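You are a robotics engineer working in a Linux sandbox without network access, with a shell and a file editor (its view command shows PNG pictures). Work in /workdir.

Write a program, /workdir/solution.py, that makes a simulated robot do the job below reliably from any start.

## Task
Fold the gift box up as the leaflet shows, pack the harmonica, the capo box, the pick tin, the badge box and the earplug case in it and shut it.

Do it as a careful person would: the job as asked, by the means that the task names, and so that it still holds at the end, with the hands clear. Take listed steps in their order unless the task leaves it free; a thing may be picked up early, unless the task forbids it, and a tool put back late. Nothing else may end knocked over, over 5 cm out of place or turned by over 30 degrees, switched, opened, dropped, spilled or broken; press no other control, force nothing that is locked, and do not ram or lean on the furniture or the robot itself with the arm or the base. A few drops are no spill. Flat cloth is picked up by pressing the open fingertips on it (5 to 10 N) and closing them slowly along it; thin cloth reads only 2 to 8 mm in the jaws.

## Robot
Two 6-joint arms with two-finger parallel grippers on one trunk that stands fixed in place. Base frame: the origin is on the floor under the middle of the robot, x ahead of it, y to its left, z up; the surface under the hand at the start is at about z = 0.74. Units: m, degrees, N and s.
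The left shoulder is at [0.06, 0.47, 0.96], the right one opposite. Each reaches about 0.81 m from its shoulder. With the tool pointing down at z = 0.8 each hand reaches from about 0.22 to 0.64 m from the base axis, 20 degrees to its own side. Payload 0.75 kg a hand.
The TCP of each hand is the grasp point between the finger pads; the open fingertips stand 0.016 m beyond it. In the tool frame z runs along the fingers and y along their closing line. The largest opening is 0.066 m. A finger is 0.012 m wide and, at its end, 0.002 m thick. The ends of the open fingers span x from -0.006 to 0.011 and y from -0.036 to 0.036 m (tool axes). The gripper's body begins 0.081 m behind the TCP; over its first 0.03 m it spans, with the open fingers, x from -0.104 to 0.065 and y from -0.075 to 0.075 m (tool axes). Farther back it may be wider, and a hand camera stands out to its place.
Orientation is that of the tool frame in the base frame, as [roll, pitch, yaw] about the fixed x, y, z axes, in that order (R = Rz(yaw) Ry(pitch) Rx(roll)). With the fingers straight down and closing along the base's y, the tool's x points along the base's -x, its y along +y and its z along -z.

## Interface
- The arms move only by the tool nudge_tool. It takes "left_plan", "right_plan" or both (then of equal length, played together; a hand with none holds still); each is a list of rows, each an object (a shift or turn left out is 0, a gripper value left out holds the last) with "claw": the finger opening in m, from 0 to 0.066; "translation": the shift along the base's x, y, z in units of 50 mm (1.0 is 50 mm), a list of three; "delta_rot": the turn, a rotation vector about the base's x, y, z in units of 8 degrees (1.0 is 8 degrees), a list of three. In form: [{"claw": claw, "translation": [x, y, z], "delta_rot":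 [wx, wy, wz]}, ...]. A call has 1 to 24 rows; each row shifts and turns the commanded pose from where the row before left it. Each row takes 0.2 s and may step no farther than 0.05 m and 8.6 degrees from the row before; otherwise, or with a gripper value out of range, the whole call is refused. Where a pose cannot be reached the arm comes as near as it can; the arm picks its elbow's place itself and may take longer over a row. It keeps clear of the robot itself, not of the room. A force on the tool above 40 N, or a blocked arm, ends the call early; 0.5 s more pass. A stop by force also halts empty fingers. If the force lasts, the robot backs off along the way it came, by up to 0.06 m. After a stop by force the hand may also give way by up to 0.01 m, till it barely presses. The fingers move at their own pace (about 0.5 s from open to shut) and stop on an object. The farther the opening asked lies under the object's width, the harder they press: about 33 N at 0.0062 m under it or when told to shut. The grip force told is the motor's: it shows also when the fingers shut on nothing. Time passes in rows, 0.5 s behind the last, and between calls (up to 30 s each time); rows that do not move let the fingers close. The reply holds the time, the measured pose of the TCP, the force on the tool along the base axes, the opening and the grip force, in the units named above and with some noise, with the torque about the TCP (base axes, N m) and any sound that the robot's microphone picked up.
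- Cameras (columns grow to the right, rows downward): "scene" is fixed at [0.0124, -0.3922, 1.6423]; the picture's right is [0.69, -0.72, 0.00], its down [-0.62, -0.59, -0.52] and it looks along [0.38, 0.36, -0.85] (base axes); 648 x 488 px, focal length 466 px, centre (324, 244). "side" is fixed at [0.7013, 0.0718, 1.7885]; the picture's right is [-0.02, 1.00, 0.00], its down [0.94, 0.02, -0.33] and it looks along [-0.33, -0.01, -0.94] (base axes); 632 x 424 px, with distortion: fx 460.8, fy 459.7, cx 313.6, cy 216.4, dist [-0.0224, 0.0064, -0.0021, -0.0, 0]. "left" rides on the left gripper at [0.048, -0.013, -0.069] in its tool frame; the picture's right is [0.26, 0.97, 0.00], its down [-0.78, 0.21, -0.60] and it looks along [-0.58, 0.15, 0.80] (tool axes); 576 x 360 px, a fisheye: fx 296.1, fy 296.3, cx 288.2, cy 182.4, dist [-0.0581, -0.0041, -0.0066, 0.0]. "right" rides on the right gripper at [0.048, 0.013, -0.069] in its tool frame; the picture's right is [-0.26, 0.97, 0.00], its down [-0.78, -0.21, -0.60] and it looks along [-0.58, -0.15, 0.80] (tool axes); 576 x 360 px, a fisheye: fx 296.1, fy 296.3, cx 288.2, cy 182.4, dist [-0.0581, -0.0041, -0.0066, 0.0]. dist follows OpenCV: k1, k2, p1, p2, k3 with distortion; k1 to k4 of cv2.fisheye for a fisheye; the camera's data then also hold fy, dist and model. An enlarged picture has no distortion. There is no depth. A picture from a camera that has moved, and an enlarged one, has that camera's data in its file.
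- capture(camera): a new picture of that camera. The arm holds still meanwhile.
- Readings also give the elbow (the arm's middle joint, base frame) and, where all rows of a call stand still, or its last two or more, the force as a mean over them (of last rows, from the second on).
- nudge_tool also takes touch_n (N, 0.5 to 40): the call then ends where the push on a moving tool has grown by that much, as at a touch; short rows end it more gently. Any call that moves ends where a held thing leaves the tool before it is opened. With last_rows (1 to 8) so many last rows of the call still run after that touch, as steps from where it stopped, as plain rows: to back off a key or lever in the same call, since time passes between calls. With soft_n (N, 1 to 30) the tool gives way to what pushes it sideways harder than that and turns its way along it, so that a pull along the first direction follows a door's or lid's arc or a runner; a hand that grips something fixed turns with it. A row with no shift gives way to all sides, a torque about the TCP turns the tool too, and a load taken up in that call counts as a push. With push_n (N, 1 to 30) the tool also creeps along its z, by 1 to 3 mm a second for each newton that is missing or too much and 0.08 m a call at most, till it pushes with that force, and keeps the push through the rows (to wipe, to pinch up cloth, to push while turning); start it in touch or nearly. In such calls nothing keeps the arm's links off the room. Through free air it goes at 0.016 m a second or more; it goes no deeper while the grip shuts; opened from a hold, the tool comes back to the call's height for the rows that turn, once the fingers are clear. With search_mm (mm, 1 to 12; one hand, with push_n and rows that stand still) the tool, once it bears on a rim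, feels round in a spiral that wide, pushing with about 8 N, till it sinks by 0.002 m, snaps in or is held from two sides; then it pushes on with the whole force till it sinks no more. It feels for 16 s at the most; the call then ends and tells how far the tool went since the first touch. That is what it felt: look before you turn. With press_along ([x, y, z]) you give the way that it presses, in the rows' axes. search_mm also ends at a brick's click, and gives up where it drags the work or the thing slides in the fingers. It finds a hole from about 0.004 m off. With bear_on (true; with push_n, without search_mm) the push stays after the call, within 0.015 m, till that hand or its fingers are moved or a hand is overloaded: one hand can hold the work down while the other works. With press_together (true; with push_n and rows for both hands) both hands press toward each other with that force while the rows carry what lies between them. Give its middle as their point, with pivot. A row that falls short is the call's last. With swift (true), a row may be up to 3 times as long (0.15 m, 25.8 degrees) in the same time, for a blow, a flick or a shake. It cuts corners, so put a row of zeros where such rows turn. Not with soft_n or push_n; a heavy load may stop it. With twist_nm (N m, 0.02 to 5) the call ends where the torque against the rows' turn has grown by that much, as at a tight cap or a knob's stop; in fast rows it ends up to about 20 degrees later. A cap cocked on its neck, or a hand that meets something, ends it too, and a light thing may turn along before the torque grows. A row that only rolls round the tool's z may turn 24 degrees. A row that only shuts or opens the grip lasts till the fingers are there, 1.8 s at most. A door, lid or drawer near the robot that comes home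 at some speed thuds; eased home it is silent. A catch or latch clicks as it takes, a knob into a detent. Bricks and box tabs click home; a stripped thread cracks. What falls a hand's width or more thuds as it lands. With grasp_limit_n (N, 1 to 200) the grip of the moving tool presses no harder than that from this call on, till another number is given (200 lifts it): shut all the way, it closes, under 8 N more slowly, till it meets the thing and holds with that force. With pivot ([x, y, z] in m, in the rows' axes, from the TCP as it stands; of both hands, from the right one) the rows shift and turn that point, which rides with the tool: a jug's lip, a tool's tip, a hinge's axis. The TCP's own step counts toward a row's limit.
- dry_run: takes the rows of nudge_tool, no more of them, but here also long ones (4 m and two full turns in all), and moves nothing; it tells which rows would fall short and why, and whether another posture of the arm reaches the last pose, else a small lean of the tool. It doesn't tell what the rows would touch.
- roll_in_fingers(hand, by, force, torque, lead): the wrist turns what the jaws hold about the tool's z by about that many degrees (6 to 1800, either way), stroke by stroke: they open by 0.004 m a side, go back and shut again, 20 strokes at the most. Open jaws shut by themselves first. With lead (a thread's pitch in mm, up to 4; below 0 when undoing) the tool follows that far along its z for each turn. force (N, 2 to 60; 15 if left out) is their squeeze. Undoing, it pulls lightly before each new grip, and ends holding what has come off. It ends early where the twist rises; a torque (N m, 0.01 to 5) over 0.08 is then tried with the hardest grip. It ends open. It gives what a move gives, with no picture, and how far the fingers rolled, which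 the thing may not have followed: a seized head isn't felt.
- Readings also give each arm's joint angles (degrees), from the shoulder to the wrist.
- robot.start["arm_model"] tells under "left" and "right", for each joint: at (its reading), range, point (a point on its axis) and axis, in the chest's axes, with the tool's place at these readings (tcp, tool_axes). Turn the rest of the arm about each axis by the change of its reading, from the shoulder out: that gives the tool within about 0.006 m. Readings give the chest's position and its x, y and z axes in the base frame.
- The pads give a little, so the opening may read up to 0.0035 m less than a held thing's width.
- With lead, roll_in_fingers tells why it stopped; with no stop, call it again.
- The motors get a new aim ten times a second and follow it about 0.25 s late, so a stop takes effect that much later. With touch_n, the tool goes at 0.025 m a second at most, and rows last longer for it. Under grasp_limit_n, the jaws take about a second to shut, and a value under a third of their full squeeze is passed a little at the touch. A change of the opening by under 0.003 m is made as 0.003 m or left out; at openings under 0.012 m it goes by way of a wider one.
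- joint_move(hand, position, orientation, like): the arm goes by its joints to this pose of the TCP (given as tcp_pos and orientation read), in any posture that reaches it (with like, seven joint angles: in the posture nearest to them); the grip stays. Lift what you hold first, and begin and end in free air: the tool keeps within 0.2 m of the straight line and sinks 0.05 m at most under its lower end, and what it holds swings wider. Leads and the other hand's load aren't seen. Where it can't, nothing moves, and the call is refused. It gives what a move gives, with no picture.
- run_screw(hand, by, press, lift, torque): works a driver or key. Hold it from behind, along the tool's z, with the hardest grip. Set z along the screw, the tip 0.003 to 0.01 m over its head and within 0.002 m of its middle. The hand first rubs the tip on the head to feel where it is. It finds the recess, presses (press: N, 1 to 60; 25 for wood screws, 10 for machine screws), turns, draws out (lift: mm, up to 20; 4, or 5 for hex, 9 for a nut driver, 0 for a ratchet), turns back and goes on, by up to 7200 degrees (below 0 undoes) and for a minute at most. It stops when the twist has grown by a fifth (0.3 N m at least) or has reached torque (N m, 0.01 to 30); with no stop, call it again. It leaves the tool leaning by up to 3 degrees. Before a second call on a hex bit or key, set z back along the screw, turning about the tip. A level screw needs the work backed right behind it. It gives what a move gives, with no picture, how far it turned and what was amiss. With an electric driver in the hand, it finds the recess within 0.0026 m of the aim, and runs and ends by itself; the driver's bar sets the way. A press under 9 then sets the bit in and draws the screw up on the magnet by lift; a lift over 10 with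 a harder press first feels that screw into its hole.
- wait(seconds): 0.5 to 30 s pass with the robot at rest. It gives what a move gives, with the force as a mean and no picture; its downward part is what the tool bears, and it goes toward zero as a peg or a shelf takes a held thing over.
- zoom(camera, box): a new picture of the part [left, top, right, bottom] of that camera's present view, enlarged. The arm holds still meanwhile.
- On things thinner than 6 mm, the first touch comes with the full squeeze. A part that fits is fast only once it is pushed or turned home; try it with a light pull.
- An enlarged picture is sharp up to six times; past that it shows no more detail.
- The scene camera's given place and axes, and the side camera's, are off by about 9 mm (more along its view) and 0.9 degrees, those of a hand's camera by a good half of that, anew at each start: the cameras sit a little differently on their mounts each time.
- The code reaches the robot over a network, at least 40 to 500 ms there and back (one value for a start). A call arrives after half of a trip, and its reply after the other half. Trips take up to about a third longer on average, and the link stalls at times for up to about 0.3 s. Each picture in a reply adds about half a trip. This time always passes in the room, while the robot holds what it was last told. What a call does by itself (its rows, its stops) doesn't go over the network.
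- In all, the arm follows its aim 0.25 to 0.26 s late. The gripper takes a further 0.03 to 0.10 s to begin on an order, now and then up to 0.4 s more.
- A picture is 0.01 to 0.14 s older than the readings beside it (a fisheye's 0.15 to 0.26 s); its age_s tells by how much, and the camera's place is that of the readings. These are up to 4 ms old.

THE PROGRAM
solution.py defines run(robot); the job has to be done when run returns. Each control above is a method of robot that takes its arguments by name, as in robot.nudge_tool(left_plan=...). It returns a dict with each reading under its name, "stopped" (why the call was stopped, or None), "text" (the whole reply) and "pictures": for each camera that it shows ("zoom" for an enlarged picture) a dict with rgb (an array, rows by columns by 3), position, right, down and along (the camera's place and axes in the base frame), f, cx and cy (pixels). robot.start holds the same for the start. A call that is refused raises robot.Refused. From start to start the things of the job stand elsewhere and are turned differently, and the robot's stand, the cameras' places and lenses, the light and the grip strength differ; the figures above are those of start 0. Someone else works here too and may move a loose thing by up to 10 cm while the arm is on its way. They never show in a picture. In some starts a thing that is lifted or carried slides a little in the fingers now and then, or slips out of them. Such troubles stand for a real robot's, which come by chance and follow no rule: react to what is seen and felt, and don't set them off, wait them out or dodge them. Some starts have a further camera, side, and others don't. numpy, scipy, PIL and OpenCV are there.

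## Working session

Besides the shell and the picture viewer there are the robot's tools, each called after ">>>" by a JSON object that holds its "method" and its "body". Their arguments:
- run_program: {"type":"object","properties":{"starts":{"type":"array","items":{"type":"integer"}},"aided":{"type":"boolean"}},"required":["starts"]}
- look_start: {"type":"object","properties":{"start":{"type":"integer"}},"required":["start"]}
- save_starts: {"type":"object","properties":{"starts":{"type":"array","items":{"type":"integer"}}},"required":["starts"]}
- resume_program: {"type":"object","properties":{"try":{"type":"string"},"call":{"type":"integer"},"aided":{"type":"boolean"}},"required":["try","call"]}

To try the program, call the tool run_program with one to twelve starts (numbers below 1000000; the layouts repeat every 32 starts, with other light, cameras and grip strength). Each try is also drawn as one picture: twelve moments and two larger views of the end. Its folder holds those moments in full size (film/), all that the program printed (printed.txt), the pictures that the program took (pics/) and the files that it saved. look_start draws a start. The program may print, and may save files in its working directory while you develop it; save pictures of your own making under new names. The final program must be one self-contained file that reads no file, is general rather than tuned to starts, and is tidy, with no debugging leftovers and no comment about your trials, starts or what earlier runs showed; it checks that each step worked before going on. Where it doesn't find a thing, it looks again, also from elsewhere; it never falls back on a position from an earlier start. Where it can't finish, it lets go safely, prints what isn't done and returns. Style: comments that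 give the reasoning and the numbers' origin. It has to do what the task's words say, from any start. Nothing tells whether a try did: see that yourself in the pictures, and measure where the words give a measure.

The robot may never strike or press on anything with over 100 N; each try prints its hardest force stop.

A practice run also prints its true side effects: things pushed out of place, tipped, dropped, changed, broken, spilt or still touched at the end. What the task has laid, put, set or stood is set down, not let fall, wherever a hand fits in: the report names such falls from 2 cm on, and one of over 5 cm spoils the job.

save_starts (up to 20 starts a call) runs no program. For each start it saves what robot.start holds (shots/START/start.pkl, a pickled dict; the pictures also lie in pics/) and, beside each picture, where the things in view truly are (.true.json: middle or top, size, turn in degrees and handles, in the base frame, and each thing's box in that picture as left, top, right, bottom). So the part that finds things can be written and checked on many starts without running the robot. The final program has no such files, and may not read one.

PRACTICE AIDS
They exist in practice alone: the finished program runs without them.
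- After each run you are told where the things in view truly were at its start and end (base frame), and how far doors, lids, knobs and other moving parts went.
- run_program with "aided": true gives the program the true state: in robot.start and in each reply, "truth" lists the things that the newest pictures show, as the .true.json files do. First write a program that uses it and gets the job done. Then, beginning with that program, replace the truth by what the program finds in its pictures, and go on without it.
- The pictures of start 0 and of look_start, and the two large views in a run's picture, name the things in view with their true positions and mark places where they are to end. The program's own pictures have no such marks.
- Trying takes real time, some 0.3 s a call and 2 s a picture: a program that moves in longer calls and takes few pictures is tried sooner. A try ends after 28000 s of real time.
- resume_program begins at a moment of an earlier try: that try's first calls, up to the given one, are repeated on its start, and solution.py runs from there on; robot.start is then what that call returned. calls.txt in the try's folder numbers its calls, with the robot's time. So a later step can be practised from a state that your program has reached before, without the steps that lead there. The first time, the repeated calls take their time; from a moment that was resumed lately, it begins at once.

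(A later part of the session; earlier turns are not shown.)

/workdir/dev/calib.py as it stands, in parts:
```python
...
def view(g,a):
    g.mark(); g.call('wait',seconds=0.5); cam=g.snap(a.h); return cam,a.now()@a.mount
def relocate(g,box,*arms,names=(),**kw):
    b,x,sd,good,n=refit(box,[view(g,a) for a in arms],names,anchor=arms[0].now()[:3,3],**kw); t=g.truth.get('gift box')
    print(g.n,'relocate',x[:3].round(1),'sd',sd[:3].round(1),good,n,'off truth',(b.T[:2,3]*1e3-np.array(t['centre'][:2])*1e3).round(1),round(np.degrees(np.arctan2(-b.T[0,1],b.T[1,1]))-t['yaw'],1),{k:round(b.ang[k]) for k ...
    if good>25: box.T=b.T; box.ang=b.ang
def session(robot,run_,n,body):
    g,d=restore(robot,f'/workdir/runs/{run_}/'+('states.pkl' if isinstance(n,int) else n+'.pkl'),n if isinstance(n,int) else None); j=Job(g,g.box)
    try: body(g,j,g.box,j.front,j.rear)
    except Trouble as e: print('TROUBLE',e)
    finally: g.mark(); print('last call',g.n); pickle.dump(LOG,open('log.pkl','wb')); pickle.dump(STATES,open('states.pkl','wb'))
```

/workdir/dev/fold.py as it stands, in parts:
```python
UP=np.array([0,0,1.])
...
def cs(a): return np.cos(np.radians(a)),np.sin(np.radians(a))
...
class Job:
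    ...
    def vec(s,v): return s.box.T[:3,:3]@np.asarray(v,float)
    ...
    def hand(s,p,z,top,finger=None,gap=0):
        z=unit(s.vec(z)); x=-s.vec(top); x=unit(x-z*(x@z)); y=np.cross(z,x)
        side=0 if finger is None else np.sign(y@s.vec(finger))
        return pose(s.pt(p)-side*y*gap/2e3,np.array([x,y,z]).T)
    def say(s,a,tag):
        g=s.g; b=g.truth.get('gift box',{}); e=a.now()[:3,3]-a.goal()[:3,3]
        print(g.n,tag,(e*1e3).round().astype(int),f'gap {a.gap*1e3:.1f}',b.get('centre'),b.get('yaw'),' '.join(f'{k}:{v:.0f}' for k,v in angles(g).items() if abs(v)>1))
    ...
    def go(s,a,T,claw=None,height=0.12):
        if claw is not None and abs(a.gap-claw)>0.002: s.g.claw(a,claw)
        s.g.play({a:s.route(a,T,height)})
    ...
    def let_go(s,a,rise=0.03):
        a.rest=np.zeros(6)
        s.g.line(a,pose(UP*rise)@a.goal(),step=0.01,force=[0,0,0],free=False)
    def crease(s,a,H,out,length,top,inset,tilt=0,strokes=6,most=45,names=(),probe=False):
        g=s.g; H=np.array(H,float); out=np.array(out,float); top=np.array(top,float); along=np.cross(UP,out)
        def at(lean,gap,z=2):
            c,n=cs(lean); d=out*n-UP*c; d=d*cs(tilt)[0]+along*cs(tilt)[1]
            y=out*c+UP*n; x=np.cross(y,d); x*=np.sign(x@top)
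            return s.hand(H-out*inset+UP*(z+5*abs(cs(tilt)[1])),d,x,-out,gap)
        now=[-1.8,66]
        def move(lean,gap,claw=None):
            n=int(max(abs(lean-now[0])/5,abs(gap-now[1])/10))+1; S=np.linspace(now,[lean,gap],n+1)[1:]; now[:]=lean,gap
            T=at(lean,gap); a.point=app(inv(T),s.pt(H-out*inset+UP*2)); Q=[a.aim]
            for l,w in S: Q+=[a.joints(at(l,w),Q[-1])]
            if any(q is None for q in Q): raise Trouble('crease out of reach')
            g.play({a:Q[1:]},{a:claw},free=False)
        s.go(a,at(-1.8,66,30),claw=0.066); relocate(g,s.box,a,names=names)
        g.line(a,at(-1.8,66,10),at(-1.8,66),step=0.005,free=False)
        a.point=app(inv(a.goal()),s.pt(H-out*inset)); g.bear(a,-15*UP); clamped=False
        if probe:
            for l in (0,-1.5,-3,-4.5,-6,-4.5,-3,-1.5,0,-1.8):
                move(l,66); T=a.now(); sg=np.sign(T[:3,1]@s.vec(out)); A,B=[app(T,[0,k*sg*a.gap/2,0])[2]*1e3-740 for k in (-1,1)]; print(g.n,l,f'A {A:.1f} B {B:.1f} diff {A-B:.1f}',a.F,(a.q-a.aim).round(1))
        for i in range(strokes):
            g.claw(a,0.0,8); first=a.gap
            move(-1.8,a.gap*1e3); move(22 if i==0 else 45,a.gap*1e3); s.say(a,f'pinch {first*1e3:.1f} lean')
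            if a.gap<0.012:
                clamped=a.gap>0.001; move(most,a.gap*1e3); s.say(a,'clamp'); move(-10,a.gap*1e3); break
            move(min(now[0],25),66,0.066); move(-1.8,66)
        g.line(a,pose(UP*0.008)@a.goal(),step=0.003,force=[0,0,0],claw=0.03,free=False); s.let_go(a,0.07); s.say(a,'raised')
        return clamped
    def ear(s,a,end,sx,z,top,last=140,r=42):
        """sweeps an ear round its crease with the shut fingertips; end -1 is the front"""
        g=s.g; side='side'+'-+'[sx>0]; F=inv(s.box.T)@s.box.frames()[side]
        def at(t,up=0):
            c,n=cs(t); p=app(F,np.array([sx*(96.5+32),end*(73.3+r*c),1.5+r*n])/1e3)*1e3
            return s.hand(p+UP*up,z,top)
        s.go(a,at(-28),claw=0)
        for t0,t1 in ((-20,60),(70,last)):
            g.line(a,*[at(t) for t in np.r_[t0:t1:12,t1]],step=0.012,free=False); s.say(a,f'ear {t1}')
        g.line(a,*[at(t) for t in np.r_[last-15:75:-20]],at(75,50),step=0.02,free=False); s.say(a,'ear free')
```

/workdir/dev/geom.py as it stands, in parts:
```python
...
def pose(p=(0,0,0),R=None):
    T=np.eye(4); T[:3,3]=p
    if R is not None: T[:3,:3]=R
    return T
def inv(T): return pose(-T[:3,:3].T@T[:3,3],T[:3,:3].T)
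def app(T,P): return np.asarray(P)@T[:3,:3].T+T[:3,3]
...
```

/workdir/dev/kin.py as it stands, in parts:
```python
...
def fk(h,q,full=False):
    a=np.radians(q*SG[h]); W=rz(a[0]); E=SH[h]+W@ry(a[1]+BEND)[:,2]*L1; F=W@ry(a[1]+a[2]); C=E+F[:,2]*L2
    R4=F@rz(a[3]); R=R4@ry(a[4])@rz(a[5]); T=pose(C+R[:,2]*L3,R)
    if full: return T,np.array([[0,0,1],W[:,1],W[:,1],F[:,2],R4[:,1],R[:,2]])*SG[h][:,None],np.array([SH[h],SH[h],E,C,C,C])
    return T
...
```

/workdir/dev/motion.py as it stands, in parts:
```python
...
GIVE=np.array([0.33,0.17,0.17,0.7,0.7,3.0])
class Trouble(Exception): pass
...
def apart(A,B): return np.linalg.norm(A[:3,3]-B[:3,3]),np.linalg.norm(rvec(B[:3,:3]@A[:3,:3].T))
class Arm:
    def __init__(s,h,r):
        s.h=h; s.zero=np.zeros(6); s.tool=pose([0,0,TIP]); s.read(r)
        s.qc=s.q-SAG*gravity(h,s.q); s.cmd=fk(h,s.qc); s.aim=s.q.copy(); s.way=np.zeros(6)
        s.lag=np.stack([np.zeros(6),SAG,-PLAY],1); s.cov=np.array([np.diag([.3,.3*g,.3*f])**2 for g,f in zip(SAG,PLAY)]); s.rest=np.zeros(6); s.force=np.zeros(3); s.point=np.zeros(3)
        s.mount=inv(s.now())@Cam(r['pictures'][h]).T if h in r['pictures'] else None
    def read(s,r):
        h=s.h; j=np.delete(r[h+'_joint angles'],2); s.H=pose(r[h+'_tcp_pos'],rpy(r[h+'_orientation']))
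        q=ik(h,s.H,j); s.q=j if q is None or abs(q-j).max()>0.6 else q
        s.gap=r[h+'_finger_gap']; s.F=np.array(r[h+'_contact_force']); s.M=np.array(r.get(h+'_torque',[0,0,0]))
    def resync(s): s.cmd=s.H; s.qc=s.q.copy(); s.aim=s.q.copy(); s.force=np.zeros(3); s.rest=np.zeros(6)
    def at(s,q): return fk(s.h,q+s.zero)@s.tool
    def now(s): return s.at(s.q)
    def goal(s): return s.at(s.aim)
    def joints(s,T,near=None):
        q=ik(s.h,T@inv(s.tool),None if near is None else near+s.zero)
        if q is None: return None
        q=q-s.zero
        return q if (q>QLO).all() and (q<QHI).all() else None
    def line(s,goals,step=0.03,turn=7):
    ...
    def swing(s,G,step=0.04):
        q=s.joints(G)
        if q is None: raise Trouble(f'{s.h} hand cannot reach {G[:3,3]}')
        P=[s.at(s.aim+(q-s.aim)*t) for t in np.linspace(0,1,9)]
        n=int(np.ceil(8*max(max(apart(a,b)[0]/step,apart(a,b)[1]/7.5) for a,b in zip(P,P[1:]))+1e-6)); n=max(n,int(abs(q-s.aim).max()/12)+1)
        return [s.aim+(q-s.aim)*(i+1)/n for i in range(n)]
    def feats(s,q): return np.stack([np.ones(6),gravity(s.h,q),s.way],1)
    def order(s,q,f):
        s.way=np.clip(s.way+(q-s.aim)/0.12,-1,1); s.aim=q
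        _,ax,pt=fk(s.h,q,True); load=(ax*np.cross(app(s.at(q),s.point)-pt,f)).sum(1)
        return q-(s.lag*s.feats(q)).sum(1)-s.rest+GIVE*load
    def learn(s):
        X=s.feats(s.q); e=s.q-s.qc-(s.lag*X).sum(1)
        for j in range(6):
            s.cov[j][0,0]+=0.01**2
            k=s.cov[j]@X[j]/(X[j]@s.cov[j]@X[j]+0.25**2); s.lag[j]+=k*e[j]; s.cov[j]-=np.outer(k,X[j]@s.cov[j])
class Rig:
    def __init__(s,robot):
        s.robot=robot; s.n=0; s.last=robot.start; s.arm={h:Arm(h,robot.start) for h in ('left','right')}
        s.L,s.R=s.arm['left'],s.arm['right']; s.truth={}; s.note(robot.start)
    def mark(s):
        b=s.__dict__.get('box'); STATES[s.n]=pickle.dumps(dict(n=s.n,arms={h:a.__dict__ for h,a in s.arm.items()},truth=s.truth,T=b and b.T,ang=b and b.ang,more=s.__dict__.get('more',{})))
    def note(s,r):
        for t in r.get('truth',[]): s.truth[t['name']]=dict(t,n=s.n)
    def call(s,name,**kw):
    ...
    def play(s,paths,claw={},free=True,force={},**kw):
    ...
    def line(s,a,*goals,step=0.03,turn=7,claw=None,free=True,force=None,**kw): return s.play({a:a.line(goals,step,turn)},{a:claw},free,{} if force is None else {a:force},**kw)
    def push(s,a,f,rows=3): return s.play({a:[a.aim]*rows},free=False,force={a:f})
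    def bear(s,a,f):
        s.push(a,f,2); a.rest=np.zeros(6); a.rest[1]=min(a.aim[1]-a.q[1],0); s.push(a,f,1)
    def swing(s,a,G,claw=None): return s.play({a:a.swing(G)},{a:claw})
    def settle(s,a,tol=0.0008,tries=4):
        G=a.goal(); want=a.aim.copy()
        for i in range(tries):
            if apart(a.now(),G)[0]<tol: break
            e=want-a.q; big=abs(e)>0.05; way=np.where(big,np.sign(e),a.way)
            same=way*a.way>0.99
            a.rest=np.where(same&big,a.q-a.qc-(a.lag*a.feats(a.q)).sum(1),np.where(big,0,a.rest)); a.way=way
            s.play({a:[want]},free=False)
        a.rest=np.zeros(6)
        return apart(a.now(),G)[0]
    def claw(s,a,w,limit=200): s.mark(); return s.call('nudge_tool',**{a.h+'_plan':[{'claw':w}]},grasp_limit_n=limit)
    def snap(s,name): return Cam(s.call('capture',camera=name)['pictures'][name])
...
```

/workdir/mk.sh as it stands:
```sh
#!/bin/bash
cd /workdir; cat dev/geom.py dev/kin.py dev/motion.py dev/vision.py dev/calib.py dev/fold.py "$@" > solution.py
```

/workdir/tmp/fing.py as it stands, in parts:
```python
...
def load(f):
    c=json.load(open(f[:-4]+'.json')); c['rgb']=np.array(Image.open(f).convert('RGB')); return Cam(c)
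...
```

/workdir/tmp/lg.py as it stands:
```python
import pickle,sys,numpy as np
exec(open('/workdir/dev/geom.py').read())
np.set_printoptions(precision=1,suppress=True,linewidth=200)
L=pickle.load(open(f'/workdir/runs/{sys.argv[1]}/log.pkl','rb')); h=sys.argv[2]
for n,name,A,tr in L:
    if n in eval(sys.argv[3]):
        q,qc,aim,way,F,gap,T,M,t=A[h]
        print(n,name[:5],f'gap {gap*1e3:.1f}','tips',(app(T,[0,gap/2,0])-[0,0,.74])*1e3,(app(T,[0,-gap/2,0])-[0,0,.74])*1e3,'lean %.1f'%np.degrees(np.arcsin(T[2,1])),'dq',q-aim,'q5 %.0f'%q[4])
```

```bash
cd /workdir && python3 - <<'E'
m=open('dev/motion.py').read()
a=m.index("    def order(s,q,f):"); b=m.index("class Rig:")
m=m[:a]+'''    def order(s,q,f):
        s.way=np.clip(s.way+(q-s.aim)/0.12,-1,1); s.aim=q
        if f[2]<-5: s.way[1]=max(s.way[1],-0.3)
        _,ax,pt=fk(s.h,q,True); load=(ax*np.cross(app(s.at(q),s.point)-pt,f)).sum(1)
        left,way,where=s.residue; near=np.exp(-((q-where)[:3]**2).sum()/15**2-((q-where)[3:]**2).sum()/50**2)
        return q-(s.lag*s.feats(q)).sum(1)-left*near*np.clip(way*s.way,0,1)+GIVE*load
    def learn(s):
        X=s.feats(s.q); e=s.q-s.qc-(s.lag*X).sum(1)
        for j in range(6):
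            s.cov[j][0,0]+=0.01**2
            k=s.cov[j]@X[j]/(X[j]@s.cov[j]@X[j]+0.25**2); s.lag[j]+=k*e[j]; s.cov[j]-=np.outer(k,X[j]@s.cov[j])
        s.residue=s.q-s.qc-(s.lag*X).sum(1),s.way.copy(),s.q.copy()
'''+m[b:]
m=m.replace("s.rest=np.zeros(6); s.force=np.zeros(3); s.point","s.residue=(np.zeros(6),)*3; s.force=np.zeros(3); s.point").replace("; s.force=np.zeros(3); s.rest=np.zeros(6)","; s.force=np.zeros(3)")
a=m.index("    def bear(s,a,f):"); b=m.index("    def swing(s,a,G,claw=None)")
m=m[:a]+m[b:]
a=m.index("    def settle(s,a"); b=m.index("    def claw(s,a")
m=m[:a]+'''    def settle(s,a,tol=0.0015,tries=2):
        for i in range(tries):
            if apart(a.now(),a.goal())[0]<tol: break
            e=a.aim-a.q; a.way=np.where(abs(e)>0.15,np.sign(e),a.way); s.play({a:[a.aim]})
'''+m[b:]
open('dev/motion.py','w').write(m)
f=open('dev/fold.py').read()
f=f.replace("        a.rest=np.zeros(6)\n","")
a=f.index("        s.go(a,at(-1.8,66,30)"); b=f.index("    def ear(")
f=f[:a]+'''        s.go(a,at(-1.8,66,30),claw=0.066); relocate(g,s.box,a,names=names)
        g.line(a,at(-1.8,66,12),step=0.01); a.point=app(inv(a.goal()),s.pt(H-out*inset)); g.line(a,at(-1.8,66),step=0.005,free=False)
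        g.push(a,-17*UP); clamped=False; s.say(a,'down')
        for i in range(strokes):
            g.claw(a,0.0,7); first=a.gap
            move((2,a.gap*1e3),(22 if i==0 else 45,a.gap*1e3)); s.say(a,f'pinch {first*1e3:.1f} lean')
            if a.gap<0.012:
                clamped=a.gap>0.001; move((most,a.gap*1e3)); s.say(a,'clamp'); move((-10,a.gap*1e3)); break
            move((5 if i==0 else 12,a.gap*1e3)); move((-1.8,66),claw=0.066)
        g.line(a,pose(UP*0.008)@a.goal(),step=0.003,force=[0,0,0],claw=0.03,free=False); s.let_go(a,0.07); s.say(a,'raised')
        return clamped
'''+f[b:]
f=f.replace('''        def move(lean,gap,claw=None):
            n=int(max(abs(lean-now[0])/5,abs(gap-now[1])/10))+1; S=np.linspace(now,[lean,gap],n+1)[1:]; now[:]=lean,gap
''','''        def move(*goals,claw=None):
            S=[]
            for lean,gap in goals:
                n=int(max(abs(lean-now[0])/5,abs(gap-now[1])/10))+1; S+=list(np.linspace(now,[lean,gap],n+1)[1:]); now[:]=lean,gap
''').replace(",probe=False","")
open('dev/fold.py','w').write(f)
E
cat > dev/e13.py <<'E'
def body(g,j,box,F,B):
    j.crease(F,(-96.5,-30,0),(-1,0,0),53,(0,1,0),6.5); box.ang['side-']=68
    g.swing(F,j.hand((20,-100,130),(0,-0.1,-1),(0,1,0)),claw=0.066); relocate(g,box,F,names=['side-'])
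    j.crease(F,(96.5,-40,0),(1,0,0),53,(0,1,0),6.5,tilt=8,names=['side-']); box.ang['side+']=68
    g.swing(F,j.hand((0,-100,130),(0,-0.1,-1),(0,1,0)),claw=0.066); relocate(g,box,F,names=['side-','side+'])
def run(robot): session(robot,'008_start23','cal',body)
E
cat > t.sh <<'E'
#!/bin/bash
cd /workdir; ./mk.sh dev/$1.py && python3 dev/mock.py ${2:-23} 2>&1 | grep -E "mock|Error|TROUBLE|Trouble|calls|line" | tail -${3:-14}
E
chmod +x t.sh; ./t.sh e13
```

```text
   ## mock call 52 {'rbar-platform': 12}
   ## mock call 53 {'rbar-platform': 12}
   ## mock call 55 {'rbar-table': 5}
   ## mock call 56 {'rbar-table': 7}
   ## mock call 70 {'rbar-table': 0, 'rfish-table': 11}
   ## mock call 71 {'rbar-table': 3, 'rfish-table': 12}
calls 30 time 37.99999999999999
```

>>> {"method": "resume_program", "body": {"try": "008_start23", "call": 46, "aided": true}}

```text
start 23: the program ran to its end; ended at 235 s after 70 calls; force stops 0; side effects: none; picture: runs/026_start23/film.png
truly, at the start (base frame, m): gift box middle [0.388, -0.06, 0.741], turned -4.0 degrees; harmonica middle [0.428, -0.369, 0.75], turned -20.0 degrees; gift box inside top [0.388, -0.059, 0.743], turned -4.0 degrees; capo box middle [0.598, -0.346, 0.75], turned 98.0 degrees; pick tin middle [0.325, -0.477, 0.749], turned 149.0 degrees; badge box middle [0.291, 0.298, 0.749], turned 172.0 degrees; earplug case middle [0.473, 0.441, 0.75], turned -24.0 degrees; gift box inner wall middle [0.375, -0.222, 0.741], turned to -0.0 degrees (shut 90.0, open 0.0); gift box wall top middle [0.378, -0.193, 0.741], turned to -0.0 degrees (shut 90.0, open 0.0); gift box front wall middle [0.38, -0.163, 0.741], turned to -0.0 degrees (shut 90.0, open 0.0); gift box right front ear middle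 [0.503, -0.172, 0.741], turned to -0.0 degrees (shut 90.0, open 0.0); gift box left front ear middle [0.257, -0.153, 0.741], turned to -0.0 degrees (shut 90.0, open 0.0); gift box left back ear middle [0.273, 0.051, 0.741], turned to 0.0 degrees (shut 90.0, open 0.0); gift box left lid wing middle [0.291, 0.152, 0.741], turned to 0.0 degrees (shut 90.0, open 0.0); gift box left side middle [0.265, -0.051, 0.741], turned to 0.0 degrees (shut 90.0, open 0.0); gift box back wall middle [0.395, 0.043, 0.741], turned to -0.0 degrees (shut 90.0, open 0.0)
truly, at the end (base frame, m): gift box middle [0.402, -0.046, 0.742], turned -5.0 degrees; harmonica middle [0.428, -0.369, 0.75], turned -20.0 degrees; gift box inside top [0.402, -0.044, 0.743], turned -5.0 degrees; capo box middle [0.598, -0.346, 0.75], turned 98.0 degrees; pick tin middle [0.325, -0.477, 0.749], turned 149.0 degrees; badge box middle [0.291, 0.298, 0.749], turned 172.0 degrees; earplug case middle [0.473, 0.441, 0.75], turned -24.0 degrees; gift box front wall middle [0.393, -0.149, 0.742], turned to 0.0 degrees (shut 90.0, open 0.0); gift box wall top middle [0.39, -0.179, 0.742], turned to -0.0 degrees (shut 90.0, open 0.0); gift box inner wall middle [0.388, -0.208, 0.742], turned to 0.0 degrees (shut 90.0, open 0.0); gift box left front ear middle [0.287, -0.139, 0.766], turned to 0.1 degrees (shut 90.0, open 0.0); gift box right front ear middle [0.515, -0.159, 0.742], turned to 0.1 degrees (shut 90.0, open 0.0); gift box left side middle [0.296, -0.037, 0.766], turned to 69.2 degrees (shut 90.0, open 0.0); gift box right side middle [0.524, -0.057, 0.742], turned to 1.3 degrees (shut 90.0, open 0.0); gift box back wall middle [0.411, 0.057, 0.741], turned to -0.0 degrees (shut 90.0, open 0.0);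 gift box left back ear middle [0.305, 0.065, 0.766], turned to 0.1 degrees (shut 90.0, open 0.0)
truly, parts that move: gift box inner wall turns from 90 (shut) to 0 (open) degrees: -0 at the start, -0 to -0 on the way, 0 at the end; gift box wall top turns from 90 (shut) to 0 (open) degrees: -0 at the start, -0 to -0 on the way, -0 at the end; gift box front wall turns from 90 (shut) to 0 (open) degrees: -0 at the start, -0 to 0.1 on the way, 0 at the end; gift box right front ear turns from 90 (shut) to 0 (open) degrees: -0 at the start, -0 to 0.1 on the way, 0.1 at the end; gift box left front ear turns from 90 (shut) to 0 (open) degrees: -0 at the start, -0 to 0.1 on the way, 0.1 at the end; gift box left back ear turns from 90 (shut) to 0 (open) degrees: 0 at the start, 0 to 0.1 on the way, 0.1 at the end; gift box left lid wing turns from 90 (shut) to 0 (open) degrees: 0 at the start, 0 to 0 on the way, 0 at the end; gift box left side turns from 90 (shut) to 0 (open) degrees: 0 at the start, 0 to 128.4 on the way, 69.2 at the end
49 relocate [ 0.1  1.5 -0. ] sd [0.8 1.1 0.3] 161 161 off truth [ 1.8 -1.9] -0.3 {}
52 down [3 3 2] gap 66.0 [0.388, -0.06, 0.741] -4.0 
54 pinch 61.6 lean [ 6  0 -2] gap 39.6 [0.383, -0.061, 0.742] -5.0 
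58 pinch 61.2 lean [ 4 -1 -7] gap 32.4 [0.383, -0.062, 0.741] -5.0 
62 pinch 57.2 lean [ 2  1 -3] gap 42.0 [0.392, -0.059, 0.742] -4.0 -side:17
66 pinch 52.4 lean [-2  2  1] gap 47.8 [0.391, -0.057, 0.741] -4.0 -side:62
70 pinch 44.0 lean [-2  3  2] gap 40.8 [0.39, -0.059, 0.741] -4.0 -side:78
74 pinch 32.8 lean [ 1 -1 -8] gap 3.0 [0.382, -0.061, 0.741] -5.0 -side:128
75 clamp [-5  3  2] gap 2.8 [0.386, -0.057, 0.741] -4.0 -side:128
78 raised [2 0 0] gap 29.8 [0.399, -0.059, 0.742] -3.0 -side:70
81 relocate [11.2 -0.6  1.7] sd [1.  0.8 0.3] 224 226 off truth [ 2.1 -3.4] 0.4 {'side-': 72}
84 relocate [-1.2 -1.6 -0.1] sd [0.9 1.3 0.3] 136 136 off truth [ 0.9 -5.2] 0.3 {'side-': 72}
87 down [-1  0  0] gap 66.0 [0.4, -0.058, 0.742] -2.0 -side:70
89 pinch 61.2 lean [-6  1 -2] gap 42.0 [0.403, -0.058, 0.742] -2.0 -side:70
93 pinch 61.8 lean [ -8   0 -11] gap 26.0 [0.406, -0.059, 0.742] -2.0 -side:70
97 pinch 62.8 lean [ -7  -1 -12] gap 25.2 [0.408, -0.058, 0.742] -2.0 -side:70
101 pinch 63.2 lean [ -7   0 -10] gap 29.0 [0.408, -0.055, 0.742] -3.0 -side:70
105 pinch 64.0 lean [ -9  -1 -13] gap 22.4 [0.408, -0.055, 0.741] -3.0 -side:69
109 pinch 62.8 lean [ -7   0 -11] gap 26.6 [0.408, -0.051, 0.742] -4.0 -side:69 +side:1
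113 raised [ 0  0 -3] gap 30.0 [0.402, -0.046, 0.742] -5.0 -side:69 +side:1
116 relocate [ 4.2 14.  -2.3] sd [1.1 0.8 0.3] 192 204 off truth [ 2.2 -4.1] 0.1 {'side-': 70, 'side+': 70}
last call 116
```

```bash
cd /workdir && python3 tmp/lg.py 026_start23 right "list(range(47,56))+list(range(82,90))"; python3 - <<'E'
import pickle,numpy as np
exec(open('/workdir/dev/geom.py').read()+open('/workdir/dev/kin.py').read())
np.set_printoptions(precision=2,suppress=True,linewidth=200)
L=pickle.load(open('/workdir/runs/026_start23/log.pkl','rb'))
for n,name,A,tr in L:
    if n in list(range(47,56))+list(range(82,90)):
        q,qc,aim,way,F,gap,T,M,t=A['right']; print(n,round(t or 0,1),'aim',aim[:3],'way',way,'q-qc',(q-qc)[:3],F)
E
```

```text
47 nudge gap 66.0 tips [229.6 -82.2  30.3] [295.4 -87.3  32.6] lean -2.0 dq [ 0.4 -0.5  0.2 -0.3  0.5  0.8] q5 49
48 wait gap 66.0 tips [229.8 -82.5  29.1] [295.6 -87.7  31.3] lean -2.0 dq [ 0.3 -0.4  0.2 -0.4  0.4  0.8] q5 49
49 captu gap 66.0 tips [229.8 -82.5  29.1] [295.6 -87.7  31.3] lean -2.0 dq [ 0.3 -0.4  0.2 -0.4  0.4  0.8] q5 49
50 nudge gap 66.0 tips [230.8 -78.9   7.2] [296.6 -83.9   9.3] lean -1.8 dq [ 0.2  0.4 -0.3 -0.1  0.1  0.3] q5 46
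51 nudge gap 66.0 tips [234.2 -77.1   1.5] [300.  -82.    3.8] lean -2.0 dq [-0.1 -0.1 -0.4 -0.  -0.  -0.1] q5 45
52 nudge gap 66.0 tips [234.6 -76.5   1.3] [300.3 -81.5   3.8] lean -2.1 dq [-0.1 -0.1 -0.5 -0.1 -0.1  0. ] q5 45
53 nudge gap 61.6 tips [238.4 -77.4   1.3] [299.7 -81.8   3.6] lean -2.1 dq [-0.3 -0.1 -0.4 -0.  -0.3 -0.5] q5 45
54 nudge gap 39.6 tips [256.6 -81.1  18.5] [293.4 -83.7   4.1] lean 21.4 dq [-0.4  0.3 -0.4 -0.3 -0.5 -0.4] q5 65
55 nudge gap 12.8 tips [275.1 -82.7   5. ] [287.9 -83.7   3.9] lean 4.8 dq [-0.4 -0.2  0.1  0.2 -0.4 -0.3] q5 50
82 nudge gap 66.0 tips [ 490.1 -105.9   33.3] [ 556.  -108.7   31.4] lean 1.6 dq [-0.  -0.2 -0.2  0.1  0.2 -0.2] q5 71
83 wait gap 66.0 tips [ 489.8 -106.4   31.4] [ 555.7 -109.1   29.5] lean 1.7 dq [-0.1 -0.1 -0.1  0.1  0.  -0.3] q5 71
84 captu gap 66.0 tips [ 489.8 -106.4   31.4] [ 555.7 -109.1   29.5] lean 1.7 dq [-0.1 -0.1 -0.1  0.1  0.  -0.3] q5 71
85 nudge gap 66.0 tips [ 487.6 -108.1   12.2] [ 553.5 -111.2   10.1] lean 1.8 dq [ 0.   0.  -0.  -0.   0.1  0.1] q5 68
86 nudge gap 66.0 tips [ 486.3 -108.8    2.5] [ 552.1 -111.8   -0.1] lean 2.3 dq [ 0.   0.1 -0.3  0.1  0.8 -0. ] q5 68
87 nudge gap 66.0 tips [ 487.2 -108.2    2.5] [ 553.1 -111.1    0.2] lean 2.0 dq [-0.  -0.1  0.2  0.3 -0.  -0.3] q5 67
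88 nudge gap 61.2 tips [ 488.6 -108.     2.5] [ 549.7 -110.7    0.3] lean 2.0 dq [ 0.1 -0.2  0.2  0.2  0.1 -0.2] q5 67
89 nudge gap 42.0 tips [ 490.8 -107.5    3.4] [ 529.8 -109.4   18.8] lean -21.5 dq [ 0.6  0.   0.3 -0.3  0.6  0.9] q5 36
47 72.2 aim [62.45 32.15 98.72] way [ 1.  1.  1. -1. -1.  1.] q-qc [ 0.12 -0.05  0.07] [1.9 4.4 5.4]
48 73.2 aim [62.45 32.15 98.72] way [ 1.  1.  1. -1. -1.  1.] q-qc [0.09 0.12 0.05] [1.7 1.6 5.7]
49 0 aim [62.45 32.15 98.72] way [ 1.  1.  1. -1. -1.  1.] q-qc [0.09 0.12 0.05] [1.7 1.6 5.7]
50 74.4 aim [62.53 34.62 98.47] way [ 1.  1. -1. -1. -1.  1.] q-qc [0.34 0.41 0.56] [ -7.  -11.5   5.4]
51 75.5 aim [62.53 35.91 98.47] way [ 1.    1.   -0.99 -1.   -1.    1.  ] q-qc [0.27 0.3  0.14] [-4.5 -6.6  9. ]
52 76.6 aim [62.53 35.91 98.47] way [ 1.    1.   -0.99 -1.   -1.    1.  ] q-qc [ 0.28 -0.97 -0.56] [-2.4 -2.6 20.9]
53 82.2 aim [62.53 35.91 98.47] way [ 1.    1.   -0.99 -1.   -1.    1.  ] q-qc [ 0.04 -0.97 -0.53] [ 0.8  1.1 19.2]
54 84.6 aim [52.42 42.34 85.99] way [-1.  1. -1.  1.  1. -1.] q-qc [-0.21 -0.5  -0.21] [-5.9 -8.2 10.1]
55 86.2 aim [58.03 37.87 93.91] way [ 1.  -0.3  1.  -1.  -1.   1. ] q-qc [-0.18  0.31 -0.71] [ 9.5 11.1 11.5]
82 153.5 aim [35.1  58.23 47.41] way [-1.  1.  1.  1. -1. -1.] q-qc [ 0.23  0.6  -0.29] [4.7 5.  5.2]
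83 154.6 aim [35.1  58.23 47.41] way [-1.  1.  1.  1. -1. -1.] q-qc [ 0.19  0.72 -0.16] [0.3 0.7 4.8]
84 0 aim [35.1  58.23 47.41] way [-1.  1.  1.  1. -1. -1.] q-qc [ 0.19  0.72 -0.16] [0.3 0.7 4.8]
85 155.7 aim [35.02 59.24 48.98] way [-1.  1.  1.  1. -1. -1.] q-qc [ 0.27  0.6  -0.33] [6.3 3.9 4.5]
86 156.7 aim [35.02 60.24 48.97] way [-1.    1.    0.87  1.   -1.   -1.  ] q-qc [ 0.28  0.74 -0.57] [-21.5 -15.3   9. ]
87 157.9 aim [35.02 60.24 48.97] way [-1.    1.    0.87  1.   -1.   -1.  ] q-qc [ 0.25 -1.13 -0.84] [12.7  9.  23.3]
88 163.6 aim [35.02 60.24 48.97] way [-1.    1.    0.87  1.   -1.   -1.  ] q-qc [ 0.34 -1.16 -0.78] [-8.1 -6.4 23.1]
89 165.7 aim [41.46 46.04 78.56] way [ 1.  -0.3  1.  -1.  -1.   1. ] q-qc [ 0.49  0.4  -0.75] [ 6.2  8.3 13.6]
```

```bash
cd /workdir && python3 - <<'E'
c=open('dev/calib.py').read()
c=c.replace("g.mark(); g.call('wait',seconds=0.5); cam=g.snap(a.h); return","g.mark(); g.call('wait',seconds=0.5); a.force.any() or a.learn(); cam=g.snap(a.h); return")
open('dev/calib.py','w').write(c)
f=open('dev/fold.py').read()
a=f.index("    def crease("); b=f.index("    def ear(")
f=f[:a]+'''    def crease(s,a,name,H,out,length,top,inset=6.5,tilt=0,most=45,names=(),strokes=6):
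        g=s.g; H=np.array(H,float); out=np.array(out,float); top=np.array(top,float); along=np.cross(UP,out); pin=H-out*inset+UP*2.5
        def at(lean,gap,z=0):
            c,n=cs(lean); d=out*n-UP*c; d=d*cs(tilt)[0]+along*cs(tilt)[1]
            y=out*c+UP*n; x=np.cross(y,d); x*=np.sign(x@top)
            return s.hand(pin+UP*(z+5*abs(cs(tilt)[1])),d,x,-out,gap)
        def move(*goals,claw=None):
            S=[]
            for lean,gap,step in goals:
                n=int(max(abs(lean-now[0])/step,abs(gap-now[1])/10))+1; S+=list(np.linspace(now,[lean,gap],n+1)[1:]); now[:]=lean,gap
            a.point=app(inv(at(lean,gap)),s.pt(pin)); Q=[a.aim]
            for l,w in S: Q+=[a.joints(at(l,w),Q[-1])]
            if any(q is None for q in Q): raise Trouble('crease out of reach')
            g.play({a:Q[1:]},{a:claw},free=False)
        def lean_now(): y=a.now()[:3,1]; return np.degrees(np.arcsin(y[2]*np.sign(y@s.vec(out))))
        level=-1.4
        for attempt in range(4):
            s.go(a,at(level,66,28),claw=0.066); relocate(g,s.box,a,names=[*names,name][:len(names)+(attempt>0)])
            g.line(a,at(level,66,7),step=0.006); a.point=app(inv(a.goal()),s.pt(pin)); g.line(a,at(level,66),step=0.004,free=False)
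            g.push(a,-17*UP); now=[level,66]; s.say(a,f'down {lean_now():.1f}')
            for i in range(2):
                if abs(lean_now()-level)>0.35: move((now[0]+level-lean_now(),66,1)); s.say(a,f'level {lean_now():.1f}')
            clamped=False; flat=s.box.ang[name]<4
            for i in range(strokes):
                g.claw(a,0.0,8); first=a.gap*1e3; move((now[0],first,1)); second=a.gap*1e3
                if flat and second<length: s.say(a,f'slid {first:.1f}'); break
                move((1,second,0.6 if flat else 5),(22 if flat else 45,second,5)); s.say(a,f'pinch {first:.1f} {second:.1f} lean')
                if a.gap*1e3<second-8:
                    if flat: break
                    move((most,3,5)); s.say(a,'clamp'); clamped=0.0012<a.gap<0.006; move((-10,3,6)); break
                move((5 if flat else 12,a.gap*1e3,6)); move((level,66,5),claw=0.066); flat=False
            g.line(a,pose(UP*0.008)@a.goal(),step=0.003,force=[0,0,0],claw=0.03 if clamped else 0.066,free=False); s.let_go(a,0.07); s.say(a,'raised')
            if clamped: s.box.ang[name]=68; return
            if not flat: s.box.ang[name]=20
        raise Trouble(name+' will not come up')
'''+f[b:]
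open('dev/fold.py','w').write(f)
E
cat > dev/e13.py <<'E'
def body(g,j,box,F,B):
    j.crease(F,'side-',(-96.5,-30,0),(-1,0,0),53,(0,1,0))
    g.swing(F,j.hand((20,-100,130),(0,-0.1,-1),(0,1,0)),claw=0.066); relocate(g,box,F,names=['side-'])
    j.crease(F,'side+',(96.5,-40,0),(1,0,0),53,(0,1,0),tilt=8,names=['side-'])
    g.swing(F,j.hand((0,-100,130),(0,-0.1,-1),(0,1,0)),claw=0.066); relocate(g,box,F,names=['side-','side+'])
def run(robot): session(robot,'008_start23','cal',body)
E
./t.sh e13 23 3
```

```text
   ## mock call 87 {'rbar-platform': 11}
TROUBLE side- will not come up
calls 44 time 49.599999999999994
```

>>> {"method": "resume_program", "body": {"try": "008_start23", "call": 46, "aided": true}}

```text
start 23: the program ran to its end; ended at 120 s after 26 calls; force stops 1, the hardest at 40 N; side effects: gift box left side is still touched; picture: runs/027_start23/film.png
truly, at the start (base frame, m): gift box middle [0.388, -0.06, 0.741], turned -4.0 degrees; harmonica middle [0.428, -0.369, 0.75], turned -20.0 degrees; gift box inside top [0.388, -0.059, 0.743], turned -4.0 degrees; capo box middle [0.598, -0.346, 0.75], turned 98.0 degrees; pick tin middle [0.325, -0.477, 0.749], turned 149.0 degrees; badge box middle [0.291, 0.298, 0.749], turned 172.0 degrees; earplug case middle [0.473, 0.441, 0.75], turned -24.0 degrees; gift box inner wall middle [0.375, -0.222, 0.741], turned to -0.0 degrees (shut 90.0, open 0.0); gift box wall top middle [0.378, -0.193, 0.741], turned to -0.0 degrees (shut 90.0, open 0.0); gift box front wall middle [0.38, -0.163, 0.741], turned to -0.0 degrees (shut 90.0, open 0.0); gift box right front ear middle [0.503, -0.172, 0.741], turned to -0.0 degrees (shut 90.0, open 0.0); gift box left front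 ear middle [0.257, -0.153, 0.741], turned to -0.0 degrees (shut 90.0, open 0.0); gift box left back ear middle [0.273, 0.051, 0.741], turned to 0.0 degrees (shut 90.0, open 0.0); gift box left lid wing middle [0.291, 0.152, 0.741], turned to 0.0 degrees (shut 90.0, open 0.0); gift box left side middle [0.265, -0.051, 0.741], turned to 0.0 degrees (shut 90.0, open 0.0); gift box back wall middle [0.395, 0.043, 0.741], turned to -0.0 degrees (shut 90.0, open 0.0)
truly, at the end (base frame, m): gift box middle [0.4, -0.05, 0.741], turned -4.0 degrees; harmonica middle [0.428, -0.369, 0.75], turned -20.0 degrees; gift box inside top [0.4, -0.049, 0.743], turned -4.0 degrees; capo box middle [0.598, -0.346, 0.75], turned 98.0 degrees; pick tin middle [0.325, -0.477, 0.749], turned 149.0 degrees; badge box middle [0.291, 0.298, 0.749], turned 172.0 degrees; earplug case middle [0.473, 0.441, 0.75], turned -24.0 degrees; gift box left side middle [0.288, -0.042, 0.763], turned to 52.7 degrees (shut 90.0, open 0.0); gift box left front ear middle [0.28, -0.144, 0.763], turned to 0.0 degrees (shut 90.0, open 0.0); gift box left back ear middle [0.296, 0.061, 0.763], turned to 0.0 degrees (shut 90.0, open 0.0); gift box front wall middle [0.392, -0.153, 0.742], turned to 0.1 degrees (shut 90.0, open 0.0); gift box wall top middle [0.39, -0.183, 0.742], turned to -0.0 degrees (shut 90.0, open 0.0); gift box back wall middle [0.408, 0.053, 0.742], turned to 0.0 degrees (shut 90.0, open 0.0); gift box inner wall middle [0.387, -0.212, 0.742], turned to -0.0 degrees (shut 90.0, open 0.0); gift box right side middle [0.523, -0.06, 0.742], turned to 0.0 degrees (shut 90.0, open 0.0); gift box left lid wing middle [0.304, 0.162, 0.742], turned to 0.0 degrees (shut 90.0, open 0.0)
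truly, parts that move: gift box inner wall turns from 90 (shut) to 0 (open) degrees: -0 at the start, -0 to -0 on the way, -0 at the end; gift box wall top turns from 90 (shut) to 0 (open) degrees: -0 at the start, -0 to -0 on the way, -0 at the end; gift box front wall turns from 90 (shut) to 0 (open) degrees: -0 at the start, -0 to 0.1 on the way, 0.1 at the end; gift box right front ear turns from 90 (shut) to 0 (open) degrees: -0 at the start, -0 to -0 on the way, -0 at the end; gift box left front ear turns from 90 (shut) to 0 (open) degrees: -0 at the start, -0 to -0 on the way, 0 at the end; gift box left back ear turns from 90 (shut) to 0 (open) degrees: 0 at the start, 0 to 0 on the way, 0 at the end; gift box left lid wing turns from 90 (shut) to 0 (open) degrees: 0 at the start, 0 to 0 on the way, 0 at the end; gift box left side turns from 90 (shut) to 0 (open) degrees: 0 at the start, 0 to 53.3 on the way, 52.7 at the end
49 relocate [ 0.2  1.3 -0. ] sd [0.8 1.1 0.3] 163 163 off truth [ 1.8 -1.9] -0.3 {}
52 down -1.6 [2 4 2] gap 66.0 [0.388, -0.06, 0.741] -4.0 
55 pinch 61.0 61.0 lean [ 5  1 -2] gap 40.0 [0.383, -0.061, 0.742] -5.0 
57 raised [ 0  1 -1] gap 66.0 [0.386, -0.06, 0.742] -4.0 
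60 relocate [-1.2  0.5 -0.1] sd [0.8 1.1 0.3] 153 155 off truth [ 2.5 -1.3] -0.4 {'side-': 0}
63 down -1.6 [0 0 2] gap 66.0 [0.387, -0.058, 0.741] -4.0 
66 pinch 59.6 59.6 lean [ 1 -1  2] gap 58.0 [0.387, -0.058, 0.741] -5.0 -side:27
71 pinch 58.8 58.6 lean [0 1 0] gap 49.4 [0.39, -0.057, 0.741] -5.0 -side:53
72 !! ['stopped in row 5 (right hand): the force on the tool passed its limit at 40 N (the readings are from after the']
TROUBLE stopped in row 5 (right hand): the force on the tool passed its limit at 40 N (the readings are from after the stop); the commanded pose is now the measured one
last call 72
```

```bash
cd /workdir && python3 tmp/lg.py 027_start23 right "list(range(50,56))+list(range(61,73))"; cat > tmp/lf.py <<'E'
import pickle,sys,numpy as np
np.set_printoptions(precision=1,suppress=True,linewidth=200)
L=pickle.load(open(f'/workdir/runs/{sys.argv[1]}/log.pkl','rb'))
for n,name,A,tr in L:
    if n in eval(sys.argv[3]):
        q,qc,aim,way,F,gap,T,M,t=A[sys.argv[2]]; print(n,round(t or 0,1),'way',way,'q-qc',(q-qc),F,M)
E
python3 tmp/lf.py 027_start23 right "list(range(50,56))+list(range(61,73))"; sed -n 52,56p runs/027_start23/calls.txt | cut -c1-200
```

```text
50 nudge gap 66.0 tips [230.9 -79.2   4.9] [296.7 -84.    6.5] lean -1.4 dq [ 0.2  0.5 -0.4 -0.1  0.2  0.2] q5 46
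51 nudge gap 66.0 tips [233.4 -77.3   1.8] [299.2 -82.1   3.6] lean -1.5 dq [-0.   0.  -0.5  0.   0.1 -0.1] q5 45
52 nudge gap 66.0 tips [234.2 -76.3   1.6] [300.  -81.5   3.5] lean -1.6 dq [-0.1  0.  -0.4  0.1 -0.3  0.1] q5 45
53 nudge gap 61.0 tips [238.3 -77.2   1.8] [299.1 -81.7   3.6] lean -1.7 dq [-0.3 -0.  -0.4 -0.  -0.4 -0.3] q5 45
54 nudge gap 61.0 tips [238.3 -77.3   1.8] [299.1 -81.8   3.6] lean -1.6 dq [ 0.  -0.1 -0.3  0.  -0.2 -0.1] q5 45
55 nudge gap 40.0 tips [255.8 -80.9  18.9] [293.  -83.5   4.3] lean 21.5 dq [-0.3  0.3 -0.4 -0.2 -0.5 -0.4] q5 65
61 nudge gap 66.0 tips [232.  -79.5   6.6] [297.7 -85.1   8.4] lean -1.6 dq [-0.1  0.1 -0.1 -0.3  0.   0.6] q5 46
62 nudge gap 66.0 tips [230.6 -80.3   2.1] [296.4 -85.7   3.8] lean -1.5 dq [ 0.  -0.2 -0.1 -0.3  0.6  0.4] q5 46
63 nudge gap 66.0 tips [231.1 -79.1   1.9] [296.9 -84.3   3.7] lean -1.6 dq [ 0.  -0.2 -0.1 -0.2  0.3  0.3] q5 46
64 nudge gap 59.6 tips [236.9 -80.    2. ] [296.3 -84.6   3.7] lean -1.6 dq [-0.3 -0.2 -0.1 -0.3  0.1 -0.1] q5 45
65 nudge gap 59.6 tips [237.  -79.9   2.1] [296.4 -84.6   3.7] lean -1.5 dq [ 0.1 -0.2  0.  -0.2  0.3  0.3] q5 46
66 nudge gap 58.0 tips [243.4 -80.7  25.6] [297.  -84.9   3.9] lean 22.0 dq [-0.1 -0.1 -0.3 -0.3  0.5  0.2] q5 66
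67 nudge gap 59.0 tips [237.9 -79.6   9.3] [296.4 -84.3   3.7] lean 5.5 dq [-0.1 -0.1 -0.3  0.5  0.7 -0.3] q5 51
68 nudge gap 66.0 tips [232.2 -78.9   2.2] [297.9 -84.    3.7] lean -1.3 dq [-0.2  0.  -0.5  0.1  0.8 -0.2] q5 46
69 nudge gap 58.8 tips [237.8 -79.7   2. ] [296.4 -84.2   3.7] lean -1.6 dq [-0.3 -0.2 -0.1 -0.2  0.  -0.3] q5 45
70 nudge gap 58.6 tips [238.1 -79.7   2.1] [296.5 -84.1   3.7] lean -1.5 dq [ 0.1 -0.2 -0.  -0.2  0.2  0.1] q5 46
71 nudge gap 49.4 tips [258.3 -80.4  39.5] [293.2 -82.5   4.6] lean 44.9 dq [ 0.1  0.2 -0.4 -0.1  0.1 -0.5] q5 89
72 nudge gap 48.8 tips [267.9 -74.3  39.6] [302.5 -75.9   5.2] lean 44.8 dq [ 1.4 -3.   1.9  1.  -0.1  0.4] q5 90
50 74.9 way [ 1.   1.  -0.7 -1.  -1.   1. ] q-qc [ 0.3  0.6  0.3 -0.4  0.6  0.4] [ -7.5 -12.6   6.2] [-0.5  0.1  0. ]
51 75.9 way [ 1.   1.  -0.8 -1.  -1.   1. ] q-qc [ 0.3  0.6  0.  -0.4  0.7  0.3] [-4.7 -7.3  6.6] [-0.4  0.1  0.1]
52 77.1 way [ 1.   1.  -0.8 -1.  -1.   1. ] q-qc [ 0.2 -0.7 -0.6 -0.6  0.2  0.5] [ 2.9  8.2 19.8] [-0.8 -0.4 -0.1]
53 82.8 way [ 1.   1.  -0.8 -1.  -1.   1. ] q-qc [ 0.  -0.7 -0.5 -0.7  0.   0. ] [ 1.9  0.4 16.4] [-0.2 -0.6  0.1]
54 83.6 way [-1.   1.  -1.  -1.   0.1 -1. ] q-qc [ 0.2 -0.8 -0.4 -0.6 -0.4  0.2] [-4.  -7.3 13.8] [ 0.3 -0.7  0.1]
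55 86.7 way [-1.  1. -1.  1.  1. -1.] q-qc [-0.1 -0.5 -0.2 -0.4 -0.4  0. ] [-4.3 -9.1 10.4] [ 0.3 -0.5 -0.1]
61 95.2 way [ 1.  1.  1. -1. -1.  1.] q-qc [ 0.   0.8 -0.1 -0.3  0.1  0.5] [ 0.9 -1.2  5.5] [-0.3  0.3 -0. ]
62 96.2 way [ 1.  1.  1. -1. -1.  1.] q-qc [ 0.1  0.5 -0.2 -0.5  0.8  0.9] [-3.6 -7.3  9.8] [-0.6 -0.1 -0.1]
63 97.4 way [ 1.  1.  1. -1. -1.  1.] q-qc [ 0.1 -0.7 -0.9 -0.8  0.3  0.8] [-0.7 -0.1 22.6] [-0.4 -0.8 -0.1]
64 103.0 way [ 1.  1.  1. -1. -1.  1.] q-qc [-0.3 -0.7 -0.9 -0.8  0.1  0.4] [-1.7 -3.2 19.6] [-0.  -0.9  0.1]
65 103.8 way [-1.   1.  -1.  -0.9  0.4 -1. ] q-qc [ 0.3 -0.8  0.2 -0.8 -0.   0.6] [-10.2 -14.7  19.8] [ 0.1 -0.8  0. ]
66 106.6 way [-1.  1. -1.  1.  1. -1.] q-qc [ 0.1 -0.8 -0.  -0.4  0.6  0.7] [-13.  -17.5  21.4] [-0.1 -1.  -0.1]
67 107.9 way [ 1.  -0.3  1.  -1.  -1.   1. ] q-qc [-0.1  0.4 -1.1  0.1  0.8  0.2] [ 5.   8.7 14.9] [-0.6 -0.1 -0.1]
68 108.9 way [ 1.  -0.3  1.  -1.  -1.   1. ] q-qc [-0.1  0.5 -1.3 -0.4  0.8  0.2] [ 5.7 12.  12.2] [-0.5 -0.2 -0.1]
69 114.5 way [ 1.  -0.3  1.  -1.  -1.   1. ] q-qc [-0.3  0.3 -0.9 -0.7  0.   0.2] [ 6.3  8.9 11. ] [-0.6 -0.3  0.1]
70 115.8 way [-1.   1.  -1.  -0.9  0.6 -1. ] q-qc [ 0.3 -0.8  0.2 -0.7 -0.1  0.4] [ -8.  -13.2  17.5] [ 0.2 -0.7  0.1]
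71 118.7 way [-1.  1. -1.  1.  1. -1.] q-qc [ 0.4 -0.4 -0.1  0.1  0.8  0.3] [ -8.6 -10.1  17.5] [-0.2 -0.2  0.1]
72 120.3 way [-1.  1. -1. -1.  1. -1.] q-qc [ 1.6 -3.6  2.3  1.5  0.7  1.2] [16.3 16.5 -1.5] [-0.3  0.   0.3]
52 77.1 s nudge_tool
53 82.8 s nudge_tool
54 83.6 s nudge_tool
55 86.7 s nudge_tool
56 87.9 s nudge_tool
```

```bash
cd /workdir && python3 - <<'E'
f=open('dev/fold.py').read()
a=f.index("        level=-1.4\n"); b=f.index("    def ear(")
f=f[:a]+'''        level=-1.5; press=s.vec(-13*UP-5*out); now=[level,66]
        def strokes_():
            g.line(a,at(level,66,7),step=0.006); a.point=app(inv(a.goal()),s.pt(pin)); g.line(a,at(level,66),step=0.004,free=False)
            g.push(a,-13*UP); now[:]=level,66; s.say(a,f'down {lean_now():.1f}')
            for i in range(2):
                if abs(lean_now()-level)>0.35: move((now[0]+level-lean_now(),66,1)); s.say(a,f'level {lean_now():.1f}')
            for i in range(strokes):
                flat=s.box.ang[name]<4
                g.claw(a,0.0,8); first=a.gap*1e3; move((now[0],first,1),force=press); second=a.gap*1e3
                if flat and second<length: s.say(a,f'slid {first:.1f}'); return
                move((1,second,1 if flat else 4),(22 if flat else 45,second,4)); s.say(a,f'pinch {first:.1f} {second:.1f} lean')
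                if a.gap*1e3<second-12 or a.gap<0.012:
                    if flat: return
                    move((most,3,5),force=-8*UP); s.say(a,'clamp'); clamped=0.0012<a.gap<0.006; move((-10,3,6),force=-3*UP); return clamped
                s.box.ang[name]=6 if flat else 25
                g.push(a,-3*UP,2); move((level,66,5),claw=0.066); g.push(a,-13*UP,2)
        for attempt in range(4):
            s.go(a,at(level,66,28),claw=0.066); relocate(g,s.box,a,names=[*names,name][:len(names)+(attempt>0)])
            try: clamped=strokes_()
            except Trouble: clamped=False
            g.line(a,pose(UP*0.008)@a.goal(),step=0.003,force=[0,0,0],claw=0.03 if clamped else 0.066,free=False); s.let_go(a,0.07); s.say(a,'raised')
            if clamped: s.box.ang[name]=68; return
        raise Trouble(name+' will not come up')
'''+f[b:]
f=f.replace("def move(*goals,claw=None):","def move(*goals,claw=None,force=None):").replace("g.play({a:Q[1:]},{a:claw},free=False)","g.play({a:Q[1:]},{a:claw},False,{} if force is None else {a:force})")
open('dev/fold.py','w').write(f)
E
./t.sh e13 23 3
```

```text
   ## mock call 87 {'rbar-platform': 12}
TROUBLE side- will not come up
calls 44 time 49.599999999999994
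```

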